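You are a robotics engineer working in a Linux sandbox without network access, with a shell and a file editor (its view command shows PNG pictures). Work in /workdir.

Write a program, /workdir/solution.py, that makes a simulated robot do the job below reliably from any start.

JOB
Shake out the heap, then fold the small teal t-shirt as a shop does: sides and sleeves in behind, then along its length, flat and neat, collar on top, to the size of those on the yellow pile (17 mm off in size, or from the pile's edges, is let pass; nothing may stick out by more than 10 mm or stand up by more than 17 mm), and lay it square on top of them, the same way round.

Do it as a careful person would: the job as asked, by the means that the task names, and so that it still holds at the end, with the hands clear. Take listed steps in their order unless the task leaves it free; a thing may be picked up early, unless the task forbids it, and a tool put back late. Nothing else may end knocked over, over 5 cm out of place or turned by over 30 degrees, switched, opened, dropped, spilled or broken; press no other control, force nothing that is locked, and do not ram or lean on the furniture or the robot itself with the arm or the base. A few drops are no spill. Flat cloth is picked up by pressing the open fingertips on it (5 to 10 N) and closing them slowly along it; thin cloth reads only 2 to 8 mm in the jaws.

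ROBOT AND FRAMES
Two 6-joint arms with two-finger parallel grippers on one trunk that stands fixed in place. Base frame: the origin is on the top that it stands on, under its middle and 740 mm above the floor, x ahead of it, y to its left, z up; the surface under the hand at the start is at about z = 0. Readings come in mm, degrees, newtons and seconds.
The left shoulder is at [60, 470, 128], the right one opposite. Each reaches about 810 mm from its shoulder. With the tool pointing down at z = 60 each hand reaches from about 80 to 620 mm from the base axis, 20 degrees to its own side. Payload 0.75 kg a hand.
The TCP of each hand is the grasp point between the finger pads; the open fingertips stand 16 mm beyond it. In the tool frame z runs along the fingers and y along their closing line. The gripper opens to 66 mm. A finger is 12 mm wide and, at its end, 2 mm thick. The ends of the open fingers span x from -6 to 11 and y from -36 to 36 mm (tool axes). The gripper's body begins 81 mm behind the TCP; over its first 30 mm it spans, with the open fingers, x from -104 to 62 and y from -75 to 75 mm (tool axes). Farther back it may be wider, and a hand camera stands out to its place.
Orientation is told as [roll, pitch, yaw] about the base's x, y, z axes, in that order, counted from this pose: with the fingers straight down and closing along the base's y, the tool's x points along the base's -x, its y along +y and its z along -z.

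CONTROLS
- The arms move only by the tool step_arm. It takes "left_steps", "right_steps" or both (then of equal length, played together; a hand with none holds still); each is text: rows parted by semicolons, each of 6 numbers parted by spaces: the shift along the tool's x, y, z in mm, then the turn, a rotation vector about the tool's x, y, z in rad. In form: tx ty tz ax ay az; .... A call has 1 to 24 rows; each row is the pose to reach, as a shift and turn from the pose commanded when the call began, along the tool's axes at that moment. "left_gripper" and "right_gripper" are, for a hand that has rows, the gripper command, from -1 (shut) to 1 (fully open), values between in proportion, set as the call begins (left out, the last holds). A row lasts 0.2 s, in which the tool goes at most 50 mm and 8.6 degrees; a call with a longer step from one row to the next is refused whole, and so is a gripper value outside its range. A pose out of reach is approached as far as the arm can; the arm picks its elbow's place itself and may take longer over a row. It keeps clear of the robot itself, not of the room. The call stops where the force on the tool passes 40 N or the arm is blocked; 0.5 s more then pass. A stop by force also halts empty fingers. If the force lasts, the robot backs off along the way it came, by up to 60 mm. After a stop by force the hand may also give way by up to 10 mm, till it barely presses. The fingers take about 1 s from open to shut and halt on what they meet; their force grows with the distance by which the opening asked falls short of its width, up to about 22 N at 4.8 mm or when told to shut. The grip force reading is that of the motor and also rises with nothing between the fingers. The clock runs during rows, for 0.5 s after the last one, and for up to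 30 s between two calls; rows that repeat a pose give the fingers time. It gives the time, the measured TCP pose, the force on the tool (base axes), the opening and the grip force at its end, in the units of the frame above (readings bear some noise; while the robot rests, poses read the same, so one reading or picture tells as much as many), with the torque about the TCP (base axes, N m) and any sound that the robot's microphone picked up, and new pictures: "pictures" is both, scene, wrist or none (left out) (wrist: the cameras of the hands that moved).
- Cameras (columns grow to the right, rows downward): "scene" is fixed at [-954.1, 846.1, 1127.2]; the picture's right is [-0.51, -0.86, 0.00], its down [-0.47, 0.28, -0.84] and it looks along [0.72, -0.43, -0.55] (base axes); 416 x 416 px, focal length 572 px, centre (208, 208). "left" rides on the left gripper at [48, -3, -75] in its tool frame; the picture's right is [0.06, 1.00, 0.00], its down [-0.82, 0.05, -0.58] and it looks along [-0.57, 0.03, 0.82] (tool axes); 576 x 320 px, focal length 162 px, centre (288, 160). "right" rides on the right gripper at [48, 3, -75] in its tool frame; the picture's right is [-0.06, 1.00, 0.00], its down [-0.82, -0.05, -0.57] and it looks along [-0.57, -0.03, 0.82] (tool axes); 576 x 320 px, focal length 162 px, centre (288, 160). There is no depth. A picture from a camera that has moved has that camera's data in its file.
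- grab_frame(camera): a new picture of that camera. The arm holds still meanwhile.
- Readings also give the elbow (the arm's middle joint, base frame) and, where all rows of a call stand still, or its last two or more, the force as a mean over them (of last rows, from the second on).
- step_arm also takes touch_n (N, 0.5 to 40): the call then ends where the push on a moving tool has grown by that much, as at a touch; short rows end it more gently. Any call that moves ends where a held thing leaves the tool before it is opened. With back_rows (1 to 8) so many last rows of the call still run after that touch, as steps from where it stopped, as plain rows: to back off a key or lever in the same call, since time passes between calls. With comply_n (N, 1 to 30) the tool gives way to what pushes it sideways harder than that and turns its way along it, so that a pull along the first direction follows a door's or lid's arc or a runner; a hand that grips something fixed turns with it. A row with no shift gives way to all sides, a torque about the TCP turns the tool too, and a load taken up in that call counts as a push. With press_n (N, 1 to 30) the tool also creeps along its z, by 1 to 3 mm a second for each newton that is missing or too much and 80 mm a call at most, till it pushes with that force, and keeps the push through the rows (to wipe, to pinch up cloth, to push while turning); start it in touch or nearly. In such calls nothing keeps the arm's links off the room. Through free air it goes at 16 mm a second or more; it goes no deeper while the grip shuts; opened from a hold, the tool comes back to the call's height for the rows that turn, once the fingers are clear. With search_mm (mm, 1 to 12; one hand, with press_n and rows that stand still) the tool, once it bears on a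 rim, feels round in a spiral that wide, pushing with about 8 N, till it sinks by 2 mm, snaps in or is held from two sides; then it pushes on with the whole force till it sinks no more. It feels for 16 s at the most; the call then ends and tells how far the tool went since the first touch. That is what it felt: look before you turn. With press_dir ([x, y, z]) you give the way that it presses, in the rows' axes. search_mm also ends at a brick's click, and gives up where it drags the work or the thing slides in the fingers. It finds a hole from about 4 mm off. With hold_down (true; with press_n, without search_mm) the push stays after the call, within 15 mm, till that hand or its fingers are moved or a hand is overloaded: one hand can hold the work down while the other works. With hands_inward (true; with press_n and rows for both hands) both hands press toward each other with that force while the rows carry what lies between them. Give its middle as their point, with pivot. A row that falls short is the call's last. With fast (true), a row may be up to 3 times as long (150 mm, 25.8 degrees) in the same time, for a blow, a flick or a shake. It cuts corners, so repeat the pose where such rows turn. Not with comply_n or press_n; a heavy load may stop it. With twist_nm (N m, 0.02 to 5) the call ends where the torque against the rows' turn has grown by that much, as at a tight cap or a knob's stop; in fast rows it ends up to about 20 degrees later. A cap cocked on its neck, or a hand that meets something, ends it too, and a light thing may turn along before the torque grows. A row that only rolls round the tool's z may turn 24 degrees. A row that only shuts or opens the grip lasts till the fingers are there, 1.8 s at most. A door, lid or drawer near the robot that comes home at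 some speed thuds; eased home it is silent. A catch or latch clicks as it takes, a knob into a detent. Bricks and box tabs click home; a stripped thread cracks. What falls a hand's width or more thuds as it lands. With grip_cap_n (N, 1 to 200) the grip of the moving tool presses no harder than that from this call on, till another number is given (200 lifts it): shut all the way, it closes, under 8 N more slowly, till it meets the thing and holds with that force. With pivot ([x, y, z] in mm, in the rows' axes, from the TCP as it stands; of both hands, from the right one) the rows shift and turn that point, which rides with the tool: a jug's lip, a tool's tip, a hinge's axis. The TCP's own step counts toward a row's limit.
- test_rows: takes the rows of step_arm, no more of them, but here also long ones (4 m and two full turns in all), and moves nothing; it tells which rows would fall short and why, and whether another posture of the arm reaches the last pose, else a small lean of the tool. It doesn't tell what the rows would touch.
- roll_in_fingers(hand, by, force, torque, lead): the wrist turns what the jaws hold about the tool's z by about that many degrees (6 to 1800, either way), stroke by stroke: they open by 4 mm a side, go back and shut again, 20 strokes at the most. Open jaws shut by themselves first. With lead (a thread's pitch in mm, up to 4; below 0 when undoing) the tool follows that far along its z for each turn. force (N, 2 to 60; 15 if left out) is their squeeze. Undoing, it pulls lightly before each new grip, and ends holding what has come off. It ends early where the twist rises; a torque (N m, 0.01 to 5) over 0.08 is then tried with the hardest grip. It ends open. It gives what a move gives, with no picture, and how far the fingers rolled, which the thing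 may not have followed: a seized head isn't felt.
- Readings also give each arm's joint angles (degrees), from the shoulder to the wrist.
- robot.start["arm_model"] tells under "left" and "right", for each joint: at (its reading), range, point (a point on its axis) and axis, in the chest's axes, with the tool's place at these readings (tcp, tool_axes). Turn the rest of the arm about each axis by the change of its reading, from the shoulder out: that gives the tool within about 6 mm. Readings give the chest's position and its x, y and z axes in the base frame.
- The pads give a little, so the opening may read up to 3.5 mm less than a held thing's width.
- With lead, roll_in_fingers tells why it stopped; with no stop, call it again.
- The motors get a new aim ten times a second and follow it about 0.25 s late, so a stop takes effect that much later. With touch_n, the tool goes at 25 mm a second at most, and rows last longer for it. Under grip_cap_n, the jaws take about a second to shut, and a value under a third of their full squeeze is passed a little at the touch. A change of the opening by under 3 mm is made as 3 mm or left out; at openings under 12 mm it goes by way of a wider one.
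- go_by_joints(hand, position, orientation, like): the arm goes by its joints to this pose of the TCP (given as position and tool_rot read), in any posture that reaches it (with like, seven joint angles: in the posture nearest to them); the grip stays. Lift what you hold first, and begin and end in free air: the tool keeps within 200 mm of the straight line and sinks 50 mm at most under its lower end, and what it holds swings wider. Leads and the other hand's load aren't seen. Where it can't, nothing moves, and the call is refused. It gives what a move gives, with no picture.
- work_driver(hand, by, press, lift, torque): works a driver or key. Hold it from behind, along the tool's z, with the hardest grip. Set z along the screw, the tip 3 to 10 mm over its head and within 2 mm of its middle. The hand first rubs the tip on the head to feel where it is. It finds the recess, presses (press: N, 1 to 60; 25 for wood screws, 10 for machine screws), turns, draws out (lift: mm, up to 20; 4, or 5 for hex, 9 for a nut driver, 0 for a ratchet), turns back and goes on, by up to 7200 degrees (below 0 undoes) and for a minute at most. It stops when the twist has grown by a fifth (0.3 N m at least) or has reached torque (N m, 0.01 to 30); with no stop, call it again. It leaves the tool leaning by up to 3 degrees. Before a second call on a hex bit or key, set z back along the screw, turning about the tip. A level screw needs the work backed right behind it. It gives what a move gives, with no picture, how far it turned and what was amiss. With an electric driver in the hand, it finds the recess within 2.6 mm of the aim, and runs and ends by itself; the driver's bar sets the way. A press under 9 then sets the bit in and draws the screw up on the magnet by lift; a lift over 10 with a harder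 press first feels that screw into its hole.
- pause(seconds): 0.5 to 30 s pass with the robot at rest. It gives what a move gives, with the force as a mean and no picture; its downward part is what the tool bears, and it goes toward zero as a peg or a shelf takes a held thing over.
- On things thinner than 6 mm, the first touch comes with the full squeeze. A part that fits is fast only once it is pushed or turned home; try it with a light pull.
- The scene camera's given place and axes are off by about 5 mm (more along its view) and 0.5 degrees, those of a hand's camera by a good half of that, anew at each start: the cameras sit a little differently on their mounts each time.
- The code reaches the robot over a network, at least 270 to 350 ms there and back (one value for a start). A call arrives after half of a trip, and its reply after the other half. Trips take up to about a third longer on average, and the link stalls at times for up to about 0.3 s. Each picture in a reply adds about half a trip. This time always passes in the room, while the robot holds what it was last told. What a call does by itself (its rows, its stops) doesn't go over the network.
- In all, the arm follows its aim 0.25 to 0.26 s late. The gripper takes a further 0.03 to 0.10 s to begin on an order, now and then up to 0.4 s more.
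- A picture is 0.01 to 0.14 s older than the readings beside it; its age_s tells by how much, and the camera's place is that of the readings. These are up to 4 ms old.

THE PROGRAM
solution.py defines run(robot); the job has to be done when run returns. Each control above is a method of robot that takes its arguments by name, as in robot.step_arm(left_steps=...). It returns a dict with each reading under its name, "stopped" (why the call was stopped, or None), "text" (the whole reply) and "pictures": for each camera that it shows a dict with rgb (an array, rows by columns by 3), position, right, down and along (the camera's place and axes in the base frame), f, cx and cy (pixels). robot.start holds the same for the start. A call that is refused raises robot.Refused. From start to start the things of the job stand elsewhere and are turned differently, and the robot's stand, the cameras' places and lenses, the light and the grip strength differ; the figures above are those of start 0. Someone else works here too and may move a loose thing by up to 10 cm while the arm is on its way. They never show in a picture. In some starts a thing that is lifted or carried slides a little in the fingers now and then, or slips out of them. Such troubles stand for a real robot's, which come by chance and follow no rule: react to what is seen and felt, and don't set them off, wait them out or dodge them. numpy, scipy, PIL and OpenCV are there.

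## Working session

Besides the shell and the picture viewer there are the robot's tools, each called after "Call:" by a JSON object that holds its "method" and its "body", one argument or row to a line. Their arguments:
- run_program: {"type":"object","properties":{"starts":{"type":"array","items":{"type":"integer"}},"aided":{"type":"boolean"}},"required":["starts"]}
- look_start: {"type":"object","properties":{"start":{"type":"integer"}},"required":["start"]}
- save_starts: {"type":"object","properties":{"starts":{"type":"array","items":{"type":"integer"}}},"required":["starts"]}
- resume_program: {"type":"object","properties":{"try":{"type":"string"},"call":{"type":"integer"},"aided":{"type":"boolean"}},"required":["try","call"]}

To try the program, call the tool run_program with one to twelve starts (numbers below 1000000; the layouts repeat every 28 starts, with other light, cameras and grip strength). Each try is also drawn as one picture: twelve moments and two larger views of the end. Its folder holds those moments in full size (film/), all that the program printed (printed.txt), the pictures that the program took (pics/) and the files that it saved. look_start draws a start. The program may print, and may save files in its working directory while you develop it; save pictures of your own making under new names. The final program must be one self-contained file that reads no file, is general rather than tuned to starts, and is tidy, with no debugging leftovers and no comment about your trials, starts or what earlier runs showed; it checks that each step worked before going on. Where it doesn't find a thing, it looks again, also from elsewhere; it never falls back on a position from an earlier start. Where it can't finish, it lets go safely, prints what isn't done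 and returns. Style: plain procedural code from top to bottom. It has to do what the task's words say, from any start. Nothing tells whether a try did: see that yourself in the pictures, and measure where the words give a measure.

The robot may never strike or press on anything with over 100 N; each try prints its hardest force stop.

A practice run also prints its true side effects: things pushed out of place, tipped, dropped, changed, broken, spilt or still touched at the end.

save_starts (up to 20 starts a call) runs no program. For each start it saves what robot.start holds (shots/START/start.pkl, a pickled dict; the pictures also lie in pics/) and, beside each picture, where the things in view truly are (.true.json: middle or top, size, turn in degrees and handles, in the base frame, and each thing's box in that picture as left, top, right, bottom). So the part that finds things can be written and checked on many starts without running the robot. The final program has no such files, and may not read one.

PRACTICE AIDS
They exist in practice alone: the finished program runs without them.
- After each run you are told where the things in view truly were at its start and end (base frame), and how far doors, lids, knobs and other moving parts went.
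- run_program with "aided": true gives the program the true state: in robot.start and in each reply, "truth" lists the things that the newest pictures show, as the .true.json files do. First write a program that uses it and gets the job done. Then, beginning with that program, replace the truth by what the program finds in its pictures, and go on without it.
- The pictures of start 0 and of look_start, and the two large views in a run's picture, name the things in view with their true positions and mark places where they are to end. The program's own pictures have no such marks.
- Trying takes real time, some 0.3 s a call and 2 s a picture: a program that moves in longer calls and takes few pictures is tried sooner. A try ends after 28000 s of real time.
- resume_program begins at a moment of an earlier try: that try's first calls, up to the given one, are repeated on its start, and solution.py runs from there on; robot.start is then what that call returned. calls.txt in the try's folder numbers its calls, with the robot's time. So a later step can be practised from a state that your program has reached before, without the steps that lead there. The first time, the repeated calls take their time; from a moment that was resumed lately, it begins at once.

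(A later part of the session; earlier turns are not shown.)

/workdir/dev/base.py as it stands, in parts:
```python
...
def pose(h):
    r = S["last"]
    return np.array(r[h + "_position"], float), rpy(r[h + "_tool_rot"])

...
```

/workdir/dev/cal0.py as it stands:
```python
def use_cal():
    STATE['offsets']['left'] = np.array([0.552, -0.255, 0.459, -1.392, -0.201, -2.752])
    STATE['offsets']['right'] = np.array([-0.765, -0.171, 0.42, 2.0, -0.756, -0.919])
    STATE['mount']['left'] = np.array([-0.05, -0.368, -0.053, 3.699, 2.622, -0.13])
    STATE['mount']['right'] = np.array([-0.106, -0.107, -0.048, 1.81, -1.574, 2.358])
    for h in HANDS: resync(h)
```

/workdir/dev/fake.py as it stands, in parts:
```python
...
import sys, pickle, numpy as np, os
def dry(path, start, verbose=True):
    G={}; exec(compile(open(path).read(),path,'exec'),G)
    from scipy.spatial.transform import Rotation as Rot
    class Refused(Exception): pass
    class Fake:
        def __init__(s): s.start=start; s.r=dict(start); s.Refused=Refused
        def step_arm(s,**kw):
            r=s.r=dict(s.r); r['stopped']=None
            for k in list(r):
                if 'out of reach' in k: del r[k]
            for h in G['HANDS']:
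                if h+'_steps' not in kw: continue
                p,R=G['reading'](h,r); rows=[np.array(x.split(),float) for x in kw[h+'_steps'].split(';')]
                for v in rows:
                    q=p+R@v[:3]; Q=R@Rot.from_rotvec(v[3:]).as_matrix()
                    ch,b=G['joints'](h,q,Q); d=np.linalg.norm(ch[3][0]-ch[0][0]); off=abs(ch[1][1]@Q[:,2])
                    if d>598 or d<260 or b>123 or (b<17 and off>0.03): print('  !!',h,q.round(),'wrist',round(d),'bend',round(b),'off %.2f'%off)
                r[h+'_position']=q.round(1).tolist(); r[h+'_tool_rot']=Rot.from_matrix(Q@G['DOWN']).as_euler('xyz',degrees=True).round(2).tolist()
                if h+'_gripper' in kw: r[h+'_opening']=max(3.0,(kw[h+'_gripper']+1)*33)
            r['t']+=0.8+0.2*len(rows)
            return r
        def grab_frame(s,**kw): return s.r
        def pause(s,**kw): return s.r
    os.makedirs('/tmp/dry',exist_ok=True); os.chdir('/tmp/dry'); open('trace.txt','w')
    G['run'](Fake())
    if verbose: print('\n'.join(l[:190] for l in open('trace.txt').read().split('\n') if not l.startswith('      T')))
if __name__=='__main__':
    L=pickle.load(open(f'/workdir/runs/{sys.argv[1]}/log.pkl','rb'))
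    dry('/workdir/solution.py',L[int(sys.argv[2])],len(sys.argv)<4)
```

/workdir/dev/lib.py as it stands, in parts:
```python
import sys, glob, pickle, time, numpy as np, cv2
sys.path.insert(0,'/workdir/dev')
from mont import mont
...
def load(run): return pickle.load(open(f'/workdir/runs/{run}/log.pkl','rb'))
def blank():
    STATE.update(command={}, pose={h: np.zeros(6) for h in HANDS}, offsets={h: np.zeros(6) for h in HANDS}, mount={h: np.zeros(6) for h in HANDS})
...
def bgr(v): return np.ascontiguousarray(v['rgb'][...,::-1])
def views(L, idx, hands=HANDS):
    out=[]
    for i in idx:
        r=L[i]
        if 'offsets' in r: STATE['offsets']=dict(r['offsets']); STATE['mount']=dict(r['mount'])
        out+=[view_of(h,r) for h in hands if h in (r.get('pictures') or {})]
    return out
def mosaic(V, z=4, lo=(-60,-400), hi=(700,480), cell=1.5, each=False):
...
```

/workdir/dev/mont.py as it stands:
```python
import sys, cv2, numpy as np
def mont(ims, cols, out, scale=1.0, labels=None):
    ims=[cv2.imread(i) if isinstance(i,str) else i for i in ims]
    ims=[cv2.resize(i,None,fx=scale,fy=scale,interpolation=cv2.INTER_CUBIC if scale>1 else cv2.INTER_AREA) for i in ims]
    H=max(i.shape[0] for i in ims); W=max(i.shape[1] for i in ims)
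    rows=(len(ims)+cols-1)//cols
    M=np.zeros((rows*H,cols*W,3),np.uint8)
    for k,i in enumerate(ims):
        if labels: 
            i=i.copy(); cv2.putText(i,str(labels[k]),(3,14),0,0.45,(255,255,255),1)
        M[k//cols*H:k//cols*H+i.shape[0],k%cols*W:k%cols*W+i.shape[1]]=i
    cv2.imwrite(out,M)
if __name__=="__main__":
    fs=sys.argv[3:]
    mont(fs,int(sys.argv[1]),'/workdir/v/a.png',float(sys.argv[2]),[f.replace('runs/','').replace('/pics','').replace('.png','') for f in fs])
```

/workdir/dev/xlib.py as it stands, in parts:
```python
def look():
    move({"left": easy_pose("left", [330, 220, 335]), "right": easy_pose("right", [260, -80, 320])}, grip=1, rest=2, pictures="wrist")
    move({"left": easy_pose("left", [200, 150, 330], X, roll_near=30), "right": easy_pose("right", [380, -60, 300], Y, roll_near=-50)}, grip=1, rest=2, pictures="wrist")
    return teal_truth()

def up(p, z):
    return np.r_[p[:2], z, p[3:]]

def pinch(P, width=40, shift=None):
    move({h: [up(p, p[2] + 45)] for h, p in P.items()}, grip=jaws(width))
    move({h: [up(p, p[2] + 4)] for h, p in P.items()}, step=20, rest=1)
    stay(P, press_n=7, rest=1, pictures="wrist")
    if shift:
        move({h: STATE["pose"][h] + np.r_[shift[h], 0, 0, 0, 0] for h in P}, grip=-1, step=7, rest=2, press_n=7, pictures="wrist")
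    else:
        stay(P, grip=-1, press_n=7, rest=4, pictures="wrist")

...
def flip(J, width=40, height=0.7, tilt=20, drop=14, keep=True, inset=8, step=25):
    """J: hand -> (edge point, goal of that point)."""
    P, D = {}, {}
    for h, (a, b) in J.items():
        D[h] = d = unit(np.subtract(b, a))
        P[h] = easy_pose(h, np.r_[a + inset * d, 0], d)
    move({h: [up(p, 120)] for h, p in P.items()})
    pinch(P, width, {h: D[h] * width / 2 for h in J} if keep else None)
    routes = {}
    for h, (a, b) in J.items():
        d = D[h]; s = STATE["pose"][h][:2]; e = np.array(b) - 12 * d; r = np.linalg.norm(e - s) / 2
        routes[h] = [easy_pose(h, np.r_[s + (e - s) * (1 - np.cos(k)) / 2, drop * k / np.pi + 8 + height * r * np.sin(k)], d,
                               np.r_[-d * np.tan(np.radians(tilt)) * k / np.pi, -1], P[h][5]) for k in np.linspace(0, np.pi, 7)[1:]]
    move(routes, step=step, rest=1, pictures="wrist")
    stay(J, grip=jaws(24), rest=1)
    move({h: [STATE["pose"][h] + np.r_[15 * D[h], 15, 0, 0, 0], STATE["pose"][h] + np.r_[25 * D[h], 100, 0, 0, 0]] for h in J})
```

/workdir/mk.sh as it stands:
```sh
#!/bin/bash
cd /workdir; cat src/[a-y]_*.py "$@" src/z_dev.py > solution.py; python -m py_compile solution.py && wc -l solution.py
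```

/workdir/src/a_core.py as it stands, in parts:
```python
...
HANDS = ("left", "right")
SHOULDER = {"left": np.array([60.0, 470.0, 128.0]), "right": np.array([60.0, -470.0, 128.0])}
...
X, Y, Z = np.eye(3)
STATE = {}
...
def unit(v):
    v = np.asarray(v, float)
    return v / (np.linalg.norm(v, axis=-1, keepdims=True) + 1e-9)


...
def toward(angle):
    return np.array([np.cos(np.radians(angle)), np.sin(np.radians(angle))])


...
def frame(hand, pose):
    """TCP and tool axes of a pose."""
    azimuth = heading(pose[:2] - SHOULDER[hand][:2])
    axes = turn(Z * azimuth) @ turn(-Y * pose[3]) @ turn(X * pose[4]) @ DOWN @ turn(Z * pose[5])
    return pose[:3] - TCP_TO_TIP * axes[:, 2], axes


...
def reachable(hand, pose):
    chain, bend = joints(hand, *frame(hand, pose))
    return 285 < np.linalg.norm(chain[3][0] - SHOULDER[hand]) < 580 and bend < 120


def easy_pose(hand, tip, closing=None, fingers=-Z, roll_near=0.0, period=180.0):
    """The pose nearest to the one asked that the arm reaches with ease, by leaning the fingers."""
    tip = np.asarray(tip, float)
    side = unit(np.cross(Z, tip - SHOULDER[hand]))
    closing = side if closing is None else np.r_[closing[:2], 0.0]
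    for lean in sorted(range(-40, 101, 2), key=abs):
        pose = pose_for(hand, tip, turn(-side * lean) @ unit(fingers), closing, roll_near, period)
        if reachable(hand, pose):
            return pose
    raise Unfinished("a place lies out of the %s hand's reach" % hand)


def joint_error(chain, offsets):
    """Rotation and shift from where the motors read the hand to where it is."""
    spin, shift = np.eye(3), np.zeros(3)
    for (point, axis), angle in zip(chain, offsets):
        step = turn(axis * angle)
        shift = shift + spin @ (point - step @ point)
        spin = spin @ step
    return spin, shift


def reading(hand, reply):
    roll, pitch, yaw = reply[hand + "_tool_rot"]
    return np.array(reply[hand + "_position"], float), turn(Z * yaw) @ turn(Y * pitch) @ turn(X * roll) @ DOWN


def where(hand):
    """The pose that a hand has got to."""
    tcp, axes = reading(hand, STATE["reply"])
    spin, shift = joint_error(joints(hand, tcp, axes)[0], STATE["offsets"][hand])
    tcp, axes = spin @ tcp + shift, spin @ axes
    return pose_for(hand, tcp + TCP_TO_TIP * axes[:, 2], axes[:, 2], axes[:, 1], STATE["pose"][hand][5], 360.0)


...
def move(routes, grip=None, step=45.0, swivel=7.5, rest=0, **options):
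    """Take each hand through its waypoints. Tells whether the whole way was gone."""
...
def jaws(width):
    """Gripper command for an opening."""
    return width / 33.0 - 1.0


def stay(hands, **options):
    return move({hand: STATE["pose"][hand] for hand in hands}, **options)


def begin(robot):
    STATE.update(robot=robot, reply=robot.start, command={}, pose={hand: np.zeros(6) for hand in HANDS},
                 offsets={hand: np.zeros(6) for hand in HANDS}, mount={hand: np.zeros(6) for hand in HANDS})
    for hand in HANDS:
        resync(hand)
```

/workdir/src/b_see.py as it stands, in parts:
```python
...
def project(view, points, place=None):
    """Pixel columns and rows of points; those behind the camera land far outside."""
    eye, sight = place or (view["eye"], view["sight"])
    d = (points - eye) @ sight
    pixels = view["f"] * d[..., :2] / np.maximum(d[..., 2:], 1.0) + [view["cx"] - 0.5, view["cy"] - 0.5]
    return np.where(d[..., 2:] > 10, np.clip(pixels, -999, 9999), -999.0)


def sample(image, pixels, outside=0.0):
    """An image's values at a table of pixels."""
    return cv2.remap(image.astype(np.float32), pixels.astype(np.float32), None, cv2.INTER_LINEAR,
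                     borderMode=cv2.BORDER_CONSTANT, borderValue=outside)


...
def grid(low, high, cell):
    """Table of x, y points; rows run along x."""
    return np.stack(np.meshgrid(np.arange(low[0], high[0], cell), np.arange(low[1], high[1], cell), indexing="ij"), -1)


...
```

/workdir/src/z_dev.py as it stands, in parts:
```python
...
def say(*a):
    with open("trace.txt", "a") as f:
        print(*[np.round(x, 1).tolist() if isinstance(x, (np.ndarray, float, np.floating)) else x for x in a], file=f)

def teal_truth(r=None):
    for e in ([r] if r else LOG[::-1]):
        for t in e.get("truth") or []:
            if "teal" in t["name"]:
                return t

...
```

```bash
cd /workdir; cut -c1-170 runs/011_start0/trace.txt | tail -42; cat > dev/mos.py <<'EOF'
from lib import *
run=sys.argv[1]; L=load(run); blank()
idx=[i for i,r in enumerate(L) if r.get('tag','').endswith('look') and r.get('pictures')]
G=[]
for i in idx:
    if G and G[-1][-1]==i-1: G[-1].append(i)
    else: G.append([i])
ims=[mosaic(views(L,g),lo=(30,-170),hi=(620,400),cell=1.3) for g in G]
mont(ims,min(3,len(ims)),'/workdir/v/a.png',1.0,[str(g) for g in G])
V=[(i,v) for i,r in enumerate(L) if i not in idx and i for v in views(L,[i])]
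if V: mont([cv2.convertScaleAbs(bgr(v),alpha=1.4) for _,v in V],3,'/workdir/v/b.png',0.8,[i for i,_ in V])
EOF
python dev/mos.py 011_start0
```

```text
      T [[257, -30, 4], [260, 263, 8], [563, 320, 8], [575, -137, 4]] neck [488.0, 94.0, 2.0] top 27.0 open 0.8
[6] _run_code t=65.3 real=56 l:[493, 202, 473, 55, 0, 42] F[0, 0, 2] o1.7 g22 r:[491, -64, 466, 68, 1, -20] F[-6, -6, -7] o2.4 g22 
      T [[486, -71, 459], [489, 217, 465], [458, 243, 131], [445, -93, 130]] neck [485.0, 39.0, 62.0] top 482.0 open 0.2
[7] _run_code t=70.7 real=82 l:[119, 255, 27, -12, 0, 15] F[0, -1, 2] o1.7 g22 r:[118, -15, 22, 0, 0, -7] F[1, 1, 3] o2.4 g22 
      T [[116, -26, 24], [119, 271, 35], [415, 254, 7], [380, -59, 1]] neck [503.0, 59.0, 2.0] top 37.0 open 0.8
[8]  t=72.5 real=91 l:[119, 256, 26, -12, 0, 15] F[0, 2, 2] o32.6 g0 r:[119, -15, 21, 0, 0, -7] F[0, 1, 3] o33.3 g0 
[9] _run_code t=73.9 real=97 l:[108, 258, 117, -14, 0, 15] F[0, 0, -4] o32.6 g0 r:[111, -19, 104, -2, 0, -8] F[0, 1, -4] o33.3 g0 
[10] look t=77.2 real=101 l:[329, 223, 330, -1, 0, 1] F[-6, 5, -7] o65.6 g0 r:[260, -83, 314, 7, 0, 0] F[-5, -9, -7] o66.0 g0 
      T [[112, -25, 11], [112, 274, 13], [415, 254, 7], [380, -59, 1]] neck [503.0, 59.0, 2.0] top 33.0 open 0.9
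[11] look t=82.2 real=107 l:[203, 150, 322, -1, 0, 24] F[3, -7, 6] o65.6 g0 r:[379, -62, 291, 21, 0, -130] F[-6, -5, -4] o66.0 g0 
      T [[112, -25, 11], [112, 274, 13], [415, 254, 7], [380, -59, 1]] neck [503.0, 59.0, 2.0] top 33.0 open 0.9
shirt [112.0, 124.5, -4.8]
[12] flip t=85.9 real=110 l:[142, 269, 115, -17, 0, -62] F[2, -6, 1] o65.6 g0 
[13] flip>pinch t=87.1 real=112 l:[141, 269, 45, -16, 0, -62] F[0, -1, 3] o39.8 g0 
[14] flip>pinch t=88.7 real=115 l:[142, 266, 7, -16, 0, -62] F[0, 1, 18] o38.2 g0 
[15] flip>pinch t=89.9 real=121 l:[142, 267, 7, -16, 0, -62] F[0, 0, 9] o38.9 g0 
      T [[112, -25, 11], [112, 272, 14], [415, 254, 7], [380, -59, 1]] neck [503.0, 59.0, 2.0] top 33.0 open 0.9
[16] flip>pinch t=91.8 real=129 l:[140, 254, 3, -17, 0, -62] F[-2, 6, 17] o2.2 g22 
      T [[92, -17, 10], [120, 262, 14], [415, 254, 7], [380, -59, 1]] neck [503.0, 59.0, 2.0] top 33.0 open 0.9
[17] flip t=94.3 real=140 l:[134, 165, 16, -19, 6, -73] F[-1, 6, 1] o2.2 g22 
      T [[91, -18, 10], [111, 173, 22], [403, 252, 7], [380, -59, 1]] neck [503.0, 61.0, 2.0] top 31.0 open 0.8
[18] flip t=95.9 real=147 l:[134, 165, 16, -19, 6, -73] F[-2, 6, 1] o24.1 g0 
[19] flip t=97.3 real=150 l:[130, 140, 106, -21, 6, -73] F[0, 1, -3] o24.1 g0 
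[20] look t=102.0 real=156 l:[330, 218, 327, 0, 0, 0] F[-5, 5, -7] o66.0 g0 r:[264, -77, 304, 6, 0, 0] F[3, 6, 2] o66.0 g0 
      T [[91, -18, 10], [111, 168, 19], [403, 252, 7], [380, -59, 1]] neck [503.0, 60.0, 2.0] top 31.0 open 0.8
[21] look t=106.9 real=161 l:[202, 145, 321, -1, 0, 23] F[3, -6, 5] o66.0 g0 r:[379, -61, 292, 21, 0, -130] F[-4, -6, -3] o66.0 g0 
      T [[91, -18, 10], [111, 168, 19], [403, 252, 7], [380, -59, 1]] neck [503.0, 60.0, 2.0] top 31.0 open 0.8
[22] flip t=110.6 real=165 l:[333, -61, 195, 24, 0, -33] F[4, -8, 4] o66.0 g0 STOP stopped in row 12 (right hand): the arm was blocked (hand on the other arm); the comman
[23] flip>pinch t=112.3 real=166 l:[400, -97, 48, 26, 0, -51] F[-8, 10, -1] o40.0 g0 
[24] flip>pinch t=113.9 real=170 l:[404, -100, 15, 27, 0, -51] F[1, -1, 4] o40.0 g0 
[25] flip>pinch t=115.1 real=178 l:[405, -101, 14, 27, 0, -51] F[-7, 11, 7] o39.6 g0 
      T [[91, -18, 10], [111, 168, 20], [403, 252, 7], [381, -60, 1]] neck [503.0, 61.0, 2.0] top 28.0 open 0.8
[26] flip>pinch t=117.1 real=189 l:[407, -89, 8, 27, 0, -51] F[4, -8, 7] o2.7 g22 
      T [[89, -20, 10], [113, 166, 20], [403, 252, 6], [380, -63, 1]] neck [504.0, 58.0, 2.0] top 27.0 open 0.8
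[27] flip t=121.1 real=211 l:[421, 114, 11, 12, -15, -42] F[5, -4, 1] o2.7 g22 
      T [[118, -25, 9], [114, 164, 20], [403, 252, 6], [399, 72, 17]] neck [505.0, 61.0, 2.0] top 37.0 open 0.6
[28] flip t=122.7 real=218 l:[421, 115, 11, 12, -15, -42] F[4, -5, -2] o23.6 g0 
[29] flip t=124.1 real=225 l:[420, 139, 102, 11, -15, -42] F[1, -1, -3] o23.6 g0 
[30] look t=128.8 real=230 l:[335, 223, 324, -2, 0, 0] F[-1, 1, -4] o66.0 g0 r:[319, -107, 294, 4, -2, 2] F[6, 9, 6] o66.0 g0 
      T [[118, -25, 9], [114, 164, 20], [403, 252, 6], [401, 65, 16]] neck [506.0, 61.0, 2.0] top 36.0 open 0.6
[31] look t=134.0 real=236 l:[203, 150, 324, -1, 0, 23] F[2, -6, 4] o66.0 g0 r:[378, -63, 312, 23, 0, -130] F[1, 1, 3] o66.0 g0 
      T [[118, -25, 9], [114, 164, 20], [403, 252, 6], [401, 65, 16]] neck [506.0, 61.0, 2.0] top 36.0 open 0.6
```

View /workdir/v/a.png

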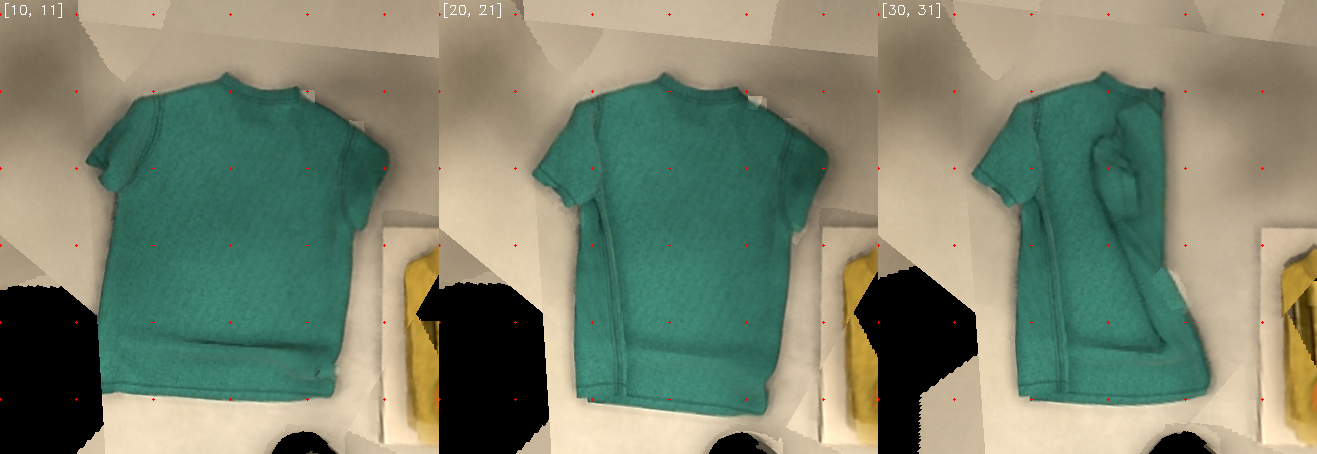

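View /workdir/v/b.png

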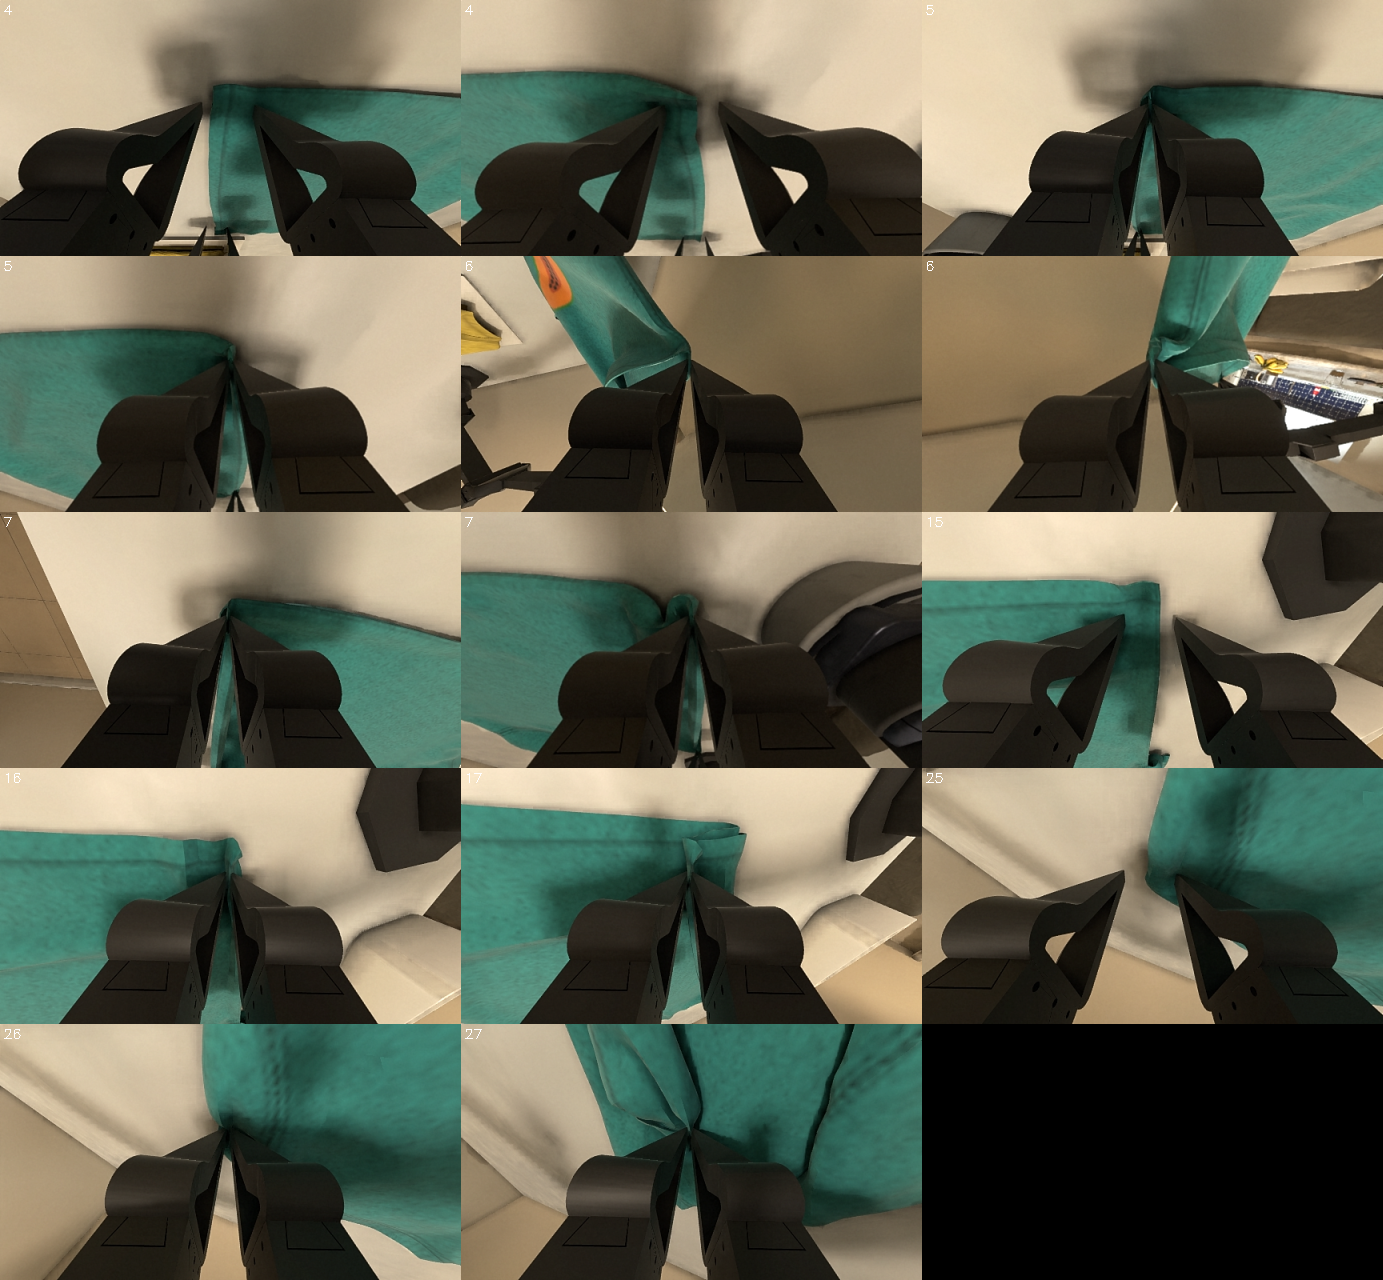

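```bash
cd /workdir && python - <<'EOF'
import sys; sys.path.insert(0,'/workdir/dev')
from lib import *
ims=[]
P=grid((-50,-350),(750,350),2.0)
X3=np.stack([P[...,1],0*P[...,0],P[...,0]],-1)
S=[]
for s in range(28):
    p=pickle.load(open(f'shots/{s}/start.pkl','rb'))['pictures']['scene']
    d=unit(p['position']); S.append((abs(d[1]),s,p))
S.sort(key=lambda a:-a[0])
for _,s,p in S[:8]:
    v=dict(p,eye=p['position'],sight=np.stack([p['right'],p['down'],p['along']],1))
    px=project(v,X3); im=np.stack([sample(v['rgb'][...,k],px) for k in(2,1,0)],-1)
    im=np.ascontiguousarray(np.clip(im*1.6,0,255).astype(np.uint8)[::-1])
    for z in range(0,701,100):
        for x in range(-300,301,100): cv2.circle(im,((x+350)//2,(748-z)//2),2 if x==0 else 1,(0,0,255),-1)
    cv2.putText(im,f"{s} {p['position'].round()}",(3,390),0,.4,(255,255,255)); ims.append(im)
mont(ims,4,'v/a.png')
EOF
```

```text
(no output)
```

View /workdir/v/a.png

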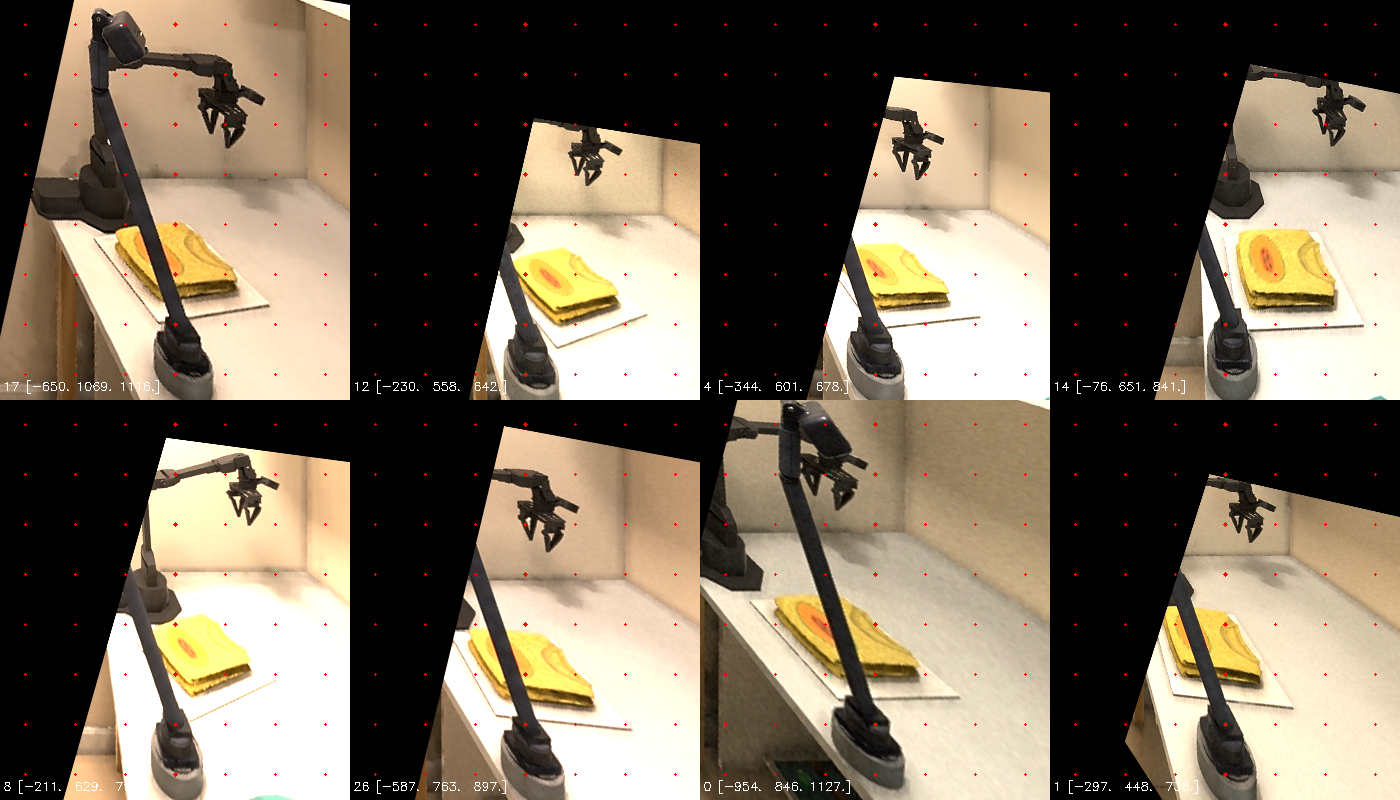

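```bash
cd /workdir && python - <<'EOF'
s=open('dev/fake.py').read()
s=s.replace("def dry(path","""def capsules(G,h,q,Q):
    ch,b=G['joints'](h,q,Q); s,e,w=ch[0][0],ch[2][0],ch[3][0]
    P=[(p,35) for p in np.linspace(s,e,8)]+[(p,33) for p in np.linspace(e,w,8)]+[(p,38) for p in np.linspace(w,q-Q[:,2]*100,4)]
    P+=[(q+Q@np.array(v),r) for v,r in (((0,52,-95),25),((0,-52,-95),25),((-80,0,-105),28),((45,0,-90),22),((0,25,-45),20),((0,-25,-45),20),((0,0,0),14))]
    return np.array([p for p,_ in P]),np.array([r for _,r in P])
MAST=(np.vstack([np.linspace([0,0,100],[-160,0,570],16),[[0,0,20],[0,0,60],[-110,0,670]]]),np.r_[[18]*16,50,38,60])
def gap(a,b): return (np.linalg.norm(a[0][:,None]-b[0][None],axis=-1)-a[1][:,None]-b[1][None]).min()
def dry(path""")
a=s.index("            for h in G['HANDS']:"); b=s.index("            r['t']+=")
s=s[:a]+"""            T={}
            for h in G['HANDS']:
                p,R=G['reading'](h,r); T[h]=[(p,R)]
                if h+'_steps' not in kw: continue
                rows=[np.array(x.split(),float) for x in kw[h+'_steps'].split(';')]
                T[h]=[(p+R@v[:3],R@Rot.from_rotvec(v[3:]).as_matrix()) for v in rows]; q,Q=T[h][-1]
                r[h+'_position']=q.round(1).tolist(); r[h+'_tool_rot']=Rot.from_matrix(Q@G['DOWN']).as_euler('xyz',degrees=True).round(2).tolist()
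                if h+'_gripper' in kw: r[h+'_opening']=max(3.0,(kw[h+'_gripper']+1)*33)
            W={}
            for i in range(len(rows)):
                C={}
                for h in G['HANDS']:
                    q,Q=T[h][min(i,len(T[h])-1)]; C[h]=c=capsules(G,h,q,Q)
                    ch,b=G['joints'](h,q,Q); d=np.linalg.norm(ch[3][0]-ch[0][0]); off=abs(ch[1][1]@Q[:,2])
                    if d>598 or d<255 or b>124 or (b<17 and off>0.03): W[h+' reach']=(q.round(),round(d),round(b),round(off,2))
                    if gap(c,MAST)<20: W[h+' mast']=(q.round(),round(gap(c,MAST)))
                    if (c[0][:,1]-c[1]).min()<-570: W[h+' wall']=(q.round(),round((c[0][:,1]-c[1]).min()))
                    if (c[0][8:-1,2]-c[1][8:-1]).min()<3: W[h+' table']=(q.round(),round((c[0][8:-1,2]-c[1][8:-1]).min()))
                if gap(*C.values())<15: W['arms']=(q.round(),round(gap(*C.values())))
            if W: G['say']('   !!',W)
"""+s[b:]
open('dev/fake.py','w').write(s)
s=open('dev/xlib.py').read()
a=s.index('def look'); b=s.index('def up(')
s='''PARK = {"left": [330, 400, 280, 0, 0, 0], "right": [330, -300, 280, 0, 0, 0]}
def look():
    move({"left": easy_pose("left", [300, 230, 335]), "right": easy_pose("right", [250, -70, 320])}, grip=1, rest=2, pictures="wrist")
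    move({"left": easy_pose("left", [230, 200, 330], X, roll_near=30), "right": easy_pose("right", [400, -110, 300], toward(100), roll_near=60)}, grip=1, rest=2, pictures="wrist")
    return teal_truth()

'''+s[b:]
s=s.replace("    move({h: [up(p, 120)] for h, p in P.items()})","    move({h: up(P[h], 120) if h in P else PARK[h] for h in HANDS})")
open('dev/xlib.py','w').write(s)
EOF
cat > dev/x2.py <<'EOF'
def run(robot):
    begin(robot)
    use_cal()
    a, b = np.array([495., 192]), np.array([463., -56])
    P = {"left": easy_pose("left", np.r_[a - 8 * toward(10), 0], toward(10), roll_near=90), "right": easy_pose("right", np.r_[b - 8 * toward(-28), 0], toward(-28), roll_near=-90)}
    move({h: up(p, 150) for h, p in P.items()})
    pinch(P)
    w = 235
    u = toward(-12); v = toward(78); c = np.array([130., 160])
    def way(*pts):
        return {h: [easy_pose(h, np.r_[c + x * u + s * w / 2 * v, z], u, roll_near=P[h][5]) for x, z in pts] for h, s in (("left", 1), ("right", -1))}
    move(way((330, 200), (250, 480)), rest=2, pictures="both")
    ax = frame("right", STATE["pose"]["right"])[1]
    stay(["right"], press_n=2, press_dir=list(ax.T @ np.r_[-v, 0]), rest=8, pictures="both")
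    w = np.linalg.norm(where("left")[:3] - where("right")[:3]); say("taut", w)
    w -= 8
    move(way((250, 480), (250, 520), (250, 440), (250, 440), (250, 520), (250, 520), (250, 440), (250, 440), (250, 500)), step=100, swivel=20, fast=True, rest=2, pictures="both")
    move(way((440, 460)), rest=2)
    move(way((440, 425), (300, 290), (160, 150), (50, 40), (0, 18)), step=35, pictures="both")
    stay(HANDS, grip=jaws(24))
    move({h: [STATE["pose"][h] + np.r_[-12 * u, 20, 0, 0, 0], STATE["pose"][h] + np.r_[-12 * u, 120, 0, 0, 0]] for h in HANDS})
    look()
EOF
./mk.sh dev/cal0.py dev/xlib.py dev/x2.py;  python dev/fake.py 011_start0 11 | cut -c1-190
```

```text
546 solution.py
   !! {'right reach': (array([453., -53., 166.]), 616, 111, np.float64(0.03))}
[1] dry t=86.4 real=0 l:[487, 191, 150, 0, 0, 47] F[3, -7, 6] o65.6 g0 r:[456, -52, 150, 2, 0, -15] F[-6, -5, -4] o66.0 g0 
   !! {'right reach': (array([454., -53., 131.]), 603, 103, np.float64(0.03))}
[2] dry>pinch t=87.8 real=0 l:[487, 191, 45, 0, 0, 47] F[3, -7, 6] o40.0 g0 r:[456, -52, 45, 2, 0, -15] F[-6, -5, -4] o40.0 g0 
[3] dry>pinch t=89.4 real=0 l:[487, 191, 4, 0, 0, 47] F[3, -7, 6] o40.0 g0 r:[456, -52, 4, 2, 0, -15] F[-6, -5, -4] o40.0 g0 
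[4] pinch t=90.6 real=0 l:[487, 191, 4, 0, 0, 47] F[3, -7, 6] o40.0 g0 r:[456, -52, 4, 2, 0, -15] F[-6, -5, -4] o40.0 g0 
[5] pinch t=92.4 real=0 l:[487, 191, 4, 0, 0, 47] F[3, -7, 6] o3.0 g0 r:[456, -52, 4, 2, 0, -15] F[-6, -5, -4] o3.0 g0 
[6] dry t=96.0 real=1 l:[399, 223, 480, 44, 0, 58] F[3, -7, 6] o3.0 g0 r:[350, -7, 480, 62, 0, -10] F[-6, -5, -4] o3.0 g0 
[7] dry t=98.6 real=1 r:[350, -7, 480, 62, 0, -10] F[-6, -5, -4] o3.0 g0 
taut 235.0
[8] dry t=102.2 real=1 l:[398, 219, 500, 48, 0, 56] F[3, -7, 6] o3.0 g0 r:[351, -3, 500, 66, 0, -8] F[-6, -5, -4] o3.0 g0 
[9] dry t=104.4 real=1 l:[584, 180, 460, 68, 0, 51] F[3, -7, 6] o3.0 g0 r:[537, -42, 460, 76, 0, -10] F[-6, -5, -4] o3.0 g0 
   !! {'arms': (array([106.,  48.,  35.]), -5)}
[10] dry t=109.8 real=1 l:[154, 271, 18, -14, 0, 36] F[3, -7, 6] o3.0 g0 r:[106, 49, 18, 0, 0, 7] F[-6, -5, -4] o3.0 g0 
   !! {'arms': (array([106.,  48.,  35.]), -5)}
[11] dry t=110.8 real=1 l:[154, 271, 18, -14, 0, 36] F[3, -7, 6] o24.0 g0 r:[106, 49, 18, 0, 0, 7] F[-6, -5, -4] o24.0 g0 
   !! {'arms': (array([ 95.,  50., 155.]), -6)}
[12] dry t=112.4 real=1 l:[142, 274, 138, -14, 0, 36] F[3, -7, 6] o24.0 g0 r:[95, 51, 138, 0, 0, 7] F[-6, -5, -4] o24.0 g0 
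   !! {'arms': (array([110.,  38., 173.]), 6)}
[13] dry>look t=115.6 real=1 l:[300, 230, 335, 0, 0, 0] F[3, -7, 6] o66 g0 r:[250, -70, 320, 8, 0, 0] F[-6, -5, -4] o66 g0 
[14] dry>look t=118.4 real=1 l:[230, 200, 330, 0, 0, 32] F[3, -7, 6] o66 g0 r:[400, -110, 300, 16, 0, 36] F[-6, -5, -4] o66 g0 
```

```bash
cd /workdir && python - <<'EOF'
s=open('src/a_core.py').read()
s=s.replace("return 285 < np.linalg.norm(chain[3][0] - SHOULDER[hand]) < 580 and bend < 120","return 180 < np.linalg.norm(chain[3][0] - SHOULDER[hand]) < 580 and bend < 120 and chain[2][0][1] > -520")
s=s.replace('''def joint_error(chain''','''def shifted(hand, pose, by):
    """A pose moved elsewhere, turned as little as may be."""
    axes = frame(hand, pose)[1]
    return easy_pose(hand, pose[:3] + by, axes[:, 1], axes[:, 2], pose[5])


def joint_error(chain''')
s=s.replace("closing = side if closing is None else np.r_[closing[:2], 0.0]","closing = side if closing is None else np.r_[closing, 0.0][:3]")
open('src/a_core.py','w').write(s)
s=open('dev/fake.py').read().replace("d<255","d<170"); open('dev/fake.py','w').write(s)
s=open('dev/xlib.py').read()
s=s.replace("move({h: [up(p, p[2] + 45)] for h, p in P.items()}, grip=jaws(width))","move({h: [shifted(h, p, Z * 45)] for h, p in P.items()}, grip=jaws(width))").replace("up(P[h], 120)","shifted(h, P[h], Z * 120)")
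s+='''
def apart(h, v, angle=20):
    return np.r_[np.tan(np.radians(angle)) * v * (-1 if h == "left" else 1), -1]
'''
open('dev/xlib.py','w').write(s)
s=open('dev/x2.py').read()
s=s.replace("up(p, 150)","shifted(h, p, Z * 150)").replace("u, roll_near=P[h][5])","u, apart(h, v), roll_near=P[h][5])")
s=s.replace("toward(10), roll_near=90","toward(10), apart('left', Y[:2]), roll_near=90").replace("toward(-28), roll_near=-90","toward(-28), apart('right', Y[:2]), roll_near=-90")
open('dev/x2.py','w').write(s)
EOF
./mk.sh dev/cal0.py dev/xlib.py dev/x2.py;  python dev/fake.py 011_start0 11 | cut -c1-190
```

```text
555 solution.py
[1] dry t=86.4 real=1 l:[487, 191, 150, 11, -17, 46] F[3, -7, 6] o65.6 g0 r:[456, -52, 150, 15, 14, -15] F[-6, -5, -4] o66.0 g0 
[2] dry>pinch t=87.8 real=1 l:[487, 191, 45, 11, -17, 46] F[3, -7, 6] o40.0 g0 r:[456, -52, 45, 15, 14, -15] F[-6, -5, -4] o40.0 g0 
[3] dry>pinch t=89.4 real=1 l:[487, 191, 4, 11, -17, 46] F[3, -7, 6] o40.0 g0 r:[456, -52, 4, 15, 14, -15] F[-6, -5, -4] o40.0 g0 
[4] pinch t=90.6 real=1 l:[487, 191, 4, 11, -17, 46] F[3, -7, 6] o40.0 g0 r:[456, -52, 4, 15, 14, -15] F[-6, -5, -4] o40.0 g0 
[5] pinch t=92.4 real=1 l:[487, 191, 4, 11, -17, 46] F[3, -7, 6] o3.0 g0 r:[456, -52, 4, 15, 14, -15] F[-6, -5, -4] o3.0 g0 
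[6] dry t=96.0 real=1 l:[399, 223, 480, 44, -18, 48] F[3, -7, 6] o3.0 g0 r:[350, -7, 480, 63, 7, -9] F[-6, -5, -4] o3.0 g0 
[7] dry t=98.6 real=1 r:[350, -7, 480, 63, 7, -9] F[-6, -5, -4] o3.0 g0 
taut 235.0
[8] dry t=102.2 real=1 l:[398, 219, 500, 49, -18, 45] F[3, -7, 6] o3.0 g0 r:[351, -3, 500, 67, 7, -8] F[-6, -5, -4] o3.0 g0 
[9] dry t=104.4 real=1 l:[584, 180, 460, 70, -19, 30] F[3, -7, 6] o3.0 g0 r:[537, -42, 460, 78, 12, -7] F[-6, -5, -4] o3.0 g0 
   !! {'right mast': (array([103.,  44.,  33.]), 11)}
[10] dry t=109.8 real=2 l:[154, 271, 18, 16, -12, 35] F[3, -7, 6] o3.0 g0 r:[106, 49, 18, 20, -2, 6] F[-6, -5, -4] o3.0 g0 
   !! {'right mast': (array([103.,  44.,  33.]), 11)}
[11] dry t=110.8 real=2 l:[154, 271, 18, 16, -12, 35] F[3, -7, 6] o24.0 g0 r:[106, 49, 18, 20, -2, 6] F[-6, -5, -4] o24.0 g0 
   !! {'right mast': (array([92., 46., 87.]), 17)}
[12] dry t=112.4 real=2 l:[142, 273, 138, 16, -12, 36] F[3, -7, 6] o24.0 g0 r:[95, 52, 138, 20, -2, 6] F[-6, -5, -4] o24.0 g0 
[13] dry>look t=115.6 real=2 l:[300, 230, 335, 0, 0, 0] F[3, -7, 6] o66 g0 r:[250, -70, 320, 8, 0, 0] F[-6, -5, -4] o66 g0 
[14] dry>look t=118.4 real=2 l:[230, 200, 330, 0, 0, 32] F[3, -7, 6] o66 g0 r:[400, -110, 300, 16, 0, 36] F[-6, -5, -4] o66 g0 
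```

Call:
{"method": "resume_program", "body": {
  "try": "011_start0",
  "call": 11,
  "aided": true
}}

```text
start 0: the program ran to its end; ended at 65 s after 14 calls; force stops 0; side effects: none; picture: runs/012_start0/film.png
truly, at the start (base frame, mm): small teal t-shirt middle [190.0, 198.0, 37.0], its own corners (two of the hem, then the upper outer ends) [[197.0, 131.0, 1.0], [188.0, 189.0, 2.0], [297.0, 232.0, 1.0], [116.0, 143.0, 1.0]], the middle of its top edge [213.0, 241.0, 7.0], 18% lying open; washing basket middle [416.0, 529.0, 45.0], turned -178.0 degrees; folded yellow t-shirt middle [185.0, -220.0, 39.0], turned -89.0 degrees; folded yellow t-shirt middle [183.0, -217.0, 18.0], turned -92.0 degrees; right ironing board middle [182.0, -217.0, 4.0], turned -91.0 degrees
truly, at the end (base frame, mm): small teal t-shirt middle [384.0, 109.0, 28.0], its own corners (two of the hem, then the upper outer ends) [[307.0, 184.0, 2.0], [269.0, 140.0, 13.0], [511.0, 140.0, 11.0], [328.0, 71.0, 1.0]], the middle of its top edge [419.0, 64.0, 4.0], 21% lying open; folded yellow t-shirt middle [185.0, -220.0, 39.0], turned -89.0 degrees; folded yellow t-shirt middle [183.0, -217.0, 18.0], turned -92.0 degrees; right ironing board middle [182.0, -217.0, 4.0], turned -91.0 degrees; washing basket middle [416.0, 529.0, 45.0], turned -178.0 degrees
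```

```bash
cd /workdir; sed -n '9,12p;17,19p;28,31p' runs/011_start0/calls.txt; cut -c1-200 runs/012_start0/trace.txt | head -16
```

```text
9 21.7 s grab_frame
10 24.4 s step_arm
11 26.2 s step_arm
12 28.3 s step_arm
17 45.9 s step_arm
18 48.5 s step_arm
19 52.2 s step_arm
28 77.2 s step_arm
29 82.2 s step_arm
30 85.9 s step_arm
31 87.1 s step_arm
[1] _run_code t=28.4 real=30 l:[359, 111, 471, 61, -5, 9] F[4, -4, 5] o3.1 g22 r:[331, 28, 133, 60, 3, -1] F[2, 1, -2] o66.0 g0  right hand out of reach, approached as far as the arm can: row 3 (row 3
[2] pinch t=30.0 real=41 l:[370, 119, 434, 57, -6, 13] F[5, -5, 5] o40.1 g0 r:[333, 26, 132, 59, 3, -2] F[0, 1, -1] o40.0 g0  right hand out of reach, approached as far as the arm can: row 1 (row 1: t
[3] pinch t=35.7 real=53 l:[483, 188, 7, 11, -17, 45] F[-8, 3, 0] o40.1 g0 r:[456, -47, 16, 16, 14, -14] F[-8, -6, 0] o40.0 g0 
[4] pinch t=36.9 real=55 l:[483, 188, 4, 11, -17, 45] F[-9, 5, 6] o39.4 g0 r:[456, -47, 10, 16, 14, -14] F[-7, -6, 1] o40.0 g0 
      T [[307, 184, 2], [269, 140, 13], [511, 140, 11], [328, 71, 1]] neck [419.0, 64.0, 4.0] top 79.0 open 0.2
[5] pinch t=39.4 real=58 l:[487, 187, 3, 12, -17, 45] F[-11, 8, 12] o0.0 g16 r:[458, -46, 4, 16, 14, -14] F[-11, -12, 9] o0.0 g17 
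      T [[307, 184, 2], [269, 140, 13], [511, 140, 11], [328, 71, 1]] neck [419.0, 64.0, 4.0] top 79.0 open 0.2
[6] _run_code t=43.4 real=62 l:[397, 220, 462, 44, -18, 48] F[-1, 0, -4] o0.0 g16 r:[349, -3, 459, 61, 7, -10] F[0, 1, -3] o0.0 g17 
      T [[307, 184, 2], [269, 140, 13], [511, 140, 11], [328, 71, 1]] neck [419.0, 64.0, 4.0] top 79.0 open 0.2
[7]  t=46.4 real=66 r:[345, -12, 466, 62, 7, -10] F[6, 8, 9] o0.0 g17 
      T [[307, 184, 2], [269, 140, 13], [511, 140, 11], [328, 71, 1]] neck [419.0, 64.0, 4.0] top 79.0 open 0.2
taut 236.9
[8] _run_code t=50.5 real=70 l:[397, 215, 490, 48, -18, 45] F[-1, -1, -3] o0.0 g16 r:[352, -4, 496, 67, 7, -8] F[1, 1, -1] o0.0 g18 
      T [[307, 184, 2], [269, 140, 13], [511, 140, 11], [328, 71, 1]] neck [419.0, 64.0, 4.0] top 79.0 open 0.2
[9] _run_code t=53.2 real=73 l:[579, 177, 448, 69, -19, 30] F[-9, 4, -7] o0.0 g16 r:[536, -50, 466, 77, 12, -8] F[-9, -7, -7] o0.0 g18 
[10] _run_code t=57.9 real=79 l:[289, 241, 118, 11, -16, 55] F[6, -4, 0] o0.0 g16 r:[252, 20, 145, 21, 5, -8] F[1, 3, 3] o0.0 g18  right hand out of reach, approached as far as the arm can: row 17 (ro
```

```bash
cd /workdir && grep -o "^\[[0-9]*\]\|[a-z]* hand out of reach.*" runs/012_start0/trace.txt | grep -B1 reach | cut -c1-400; python - <<'EOF'
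import pickle
L=pickle.load(open('/workdir/runs/012_start0/log.pkl','rb'))
for i in (0,1,2,9,10,11): print(i,L[i]['right_joint angles'],L[i]['right_position'])
print(L[10]['text'][:1500])
EOF
```

```text
[1]
right hand out of reach, approached as far as the arm can: row 3 (row 3: the arm can't take that pose from this posture; short by 6.0 mm and 2.0 degrees)
[2]
right hand out of reach, approached as far as the arm can: row 1 (row 1: the arm can't take that pose from this posture; short by 9.0 mm and 3.0 degrees)
--
[10]
right hand out of reach, approached as far as the arm can: row 17 (row 17: joint 4 at its end (1 is at the shoulder); short by 12.0 mm and 2.0 degrees)
--
[13]
right hand out of reach, approached as far as the arm can: row 4 (row 4: joint 4 at its end (1 is at the shoulder); short by 11.0 mm and 4.0 degrees)
[14]
right hand out of reach, approached as far as the arm can: row 1 (row 1: joint 4, 6 at its end (1 is at the shoulder); short by 4.0 mm and 2.0 degrees)
0 [66.5, 15.9, 0.0, 115.0, 1.5, -24.8, -1.7] [284.2, 41.0, 148.6]
1 [60.5, 14.1, 0.0, 108.8, -60.5, -4.6, 56.9] [320.8, 19.3, 140.9]
2 [60.0, 14.0, 0.0, 108.5, -73.2, -4.5, 68.9] [323.7, 17.0, 140.3]
9 [36.2, 20.2, 0.0, 45.0, -154.7, -42.2, 150.0] [523.9, -59.0, 466.5]
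10 [67.0, 19.1, 0.0, 79.7, -175.4, -61.0, 166.9] [249.7, 14.1, 159.5]
11 [67.0, 19.1, 0.0, 79.9, -175.5, -61.0, 166.9] [249.8, 13.7, 158.3]
t: 57.9
left_position: [290.7, 246.9, 133.0]
left_tool_rot: [1.0, -18.2, -105.4]
left_contact_force: [5.7, -4.0, 0.2]
left_ft_torque: [0.03, 0.13, 0.0]
left_opening: 0.0
left_gripper_force: 16.1
left_joint angles: [33.6, -8.6, 0.0, 120.3, 19.1, 62.8, -79.7]
left_elbow: [71.9, 462.0, 434.1]
right_position: [249.7, 14.1, 159.5]
right_tool_rot: [0.0, -20.7, 78.6]
right_contact_force: [1.0, 3.0, 2.6]
right_ft_torque: [-0.12, 0.11, 0.04]
right_opening: 0.0
right_gripper_force: 17.7
right_joint angles: [67.0, 19.1, 0.0, 79.7, -175.4, -61.0, 166.9]
right_elbow: [120.0, -328.1, 392.0]
right hand out of reach, approached as far as the arm can: row 17 (row 17: joint 4 at its end (1 is at the shoulder); short by 12.0 mm and 2.0 degrees)
left joints allow a turn about the tool's z of: [90.0, -250.0]
right joints allow a turn about the tool's z of: [0.0, -340.0]
chest position: [-0.0, 0.2, 128.0]
chest axes: [[1.0, 0.0, 0.0], [0.0, 1.0, 0.0], [0.0, 0.0, 1.0]]
```

Call:
{"method": "resume_program", "body": {
  "try": "011_start0",
  "call": 29,
  "aided": true
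}}

```text
start 0: the program ran to its end; ended at 124 s after 14 calls; force stops 0; side effects: none; picture: runs/013_start0/film.png
truly, at the start (base frame, mm): small teal t-shirt middle [190.0, 198.0, 37.0], its own corners (two of the hem, then the upper outer ends) [[197.0, 131.0, 1.0], [188.0, 189.0, 2.0], [297.0, 232.0, 1.0], [116.0, 143.0, 1.0]], the middle of its top edge [213.0, 241.0, 7.0], 18% lying open; washing basket middle [416.0, 529.0, 45.0], turned -178.0 degrees; folded yellow t-shirt middle [185.0, -220.0, 39.0], turned -89.0 degrees; folded yellow t-shirt middle [183.0, -217.0, 18.0], turned -92.0 degrees; right ironing board middle [182.0, -217.0, 4.0], turned -91.0 degrees
truly, at the end (base frame, mm): small teal t-shirt middle [281.0, 132.0, 6.0], its own corners (two of the hem, then the upper outer ends) [[447.0, 6.0, 4.0], [494.0, 228.0, 1.0], [225.0, 325.0, 8.0], [217.0, 36.0, 20.0]], the middle of its top edge [80.0, 168.0, 5.0], 87% lying open; folded yellow t-shirt middle [185.0, -220.0, 39.0], turned -89.0 degrees; folded yellow t-shirt middle [183.0, -217.0, 18.0], turned -92.0 degrees; right ironing board middle [182.0, -217.0, 4.0], turned -91.0 degrees
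```

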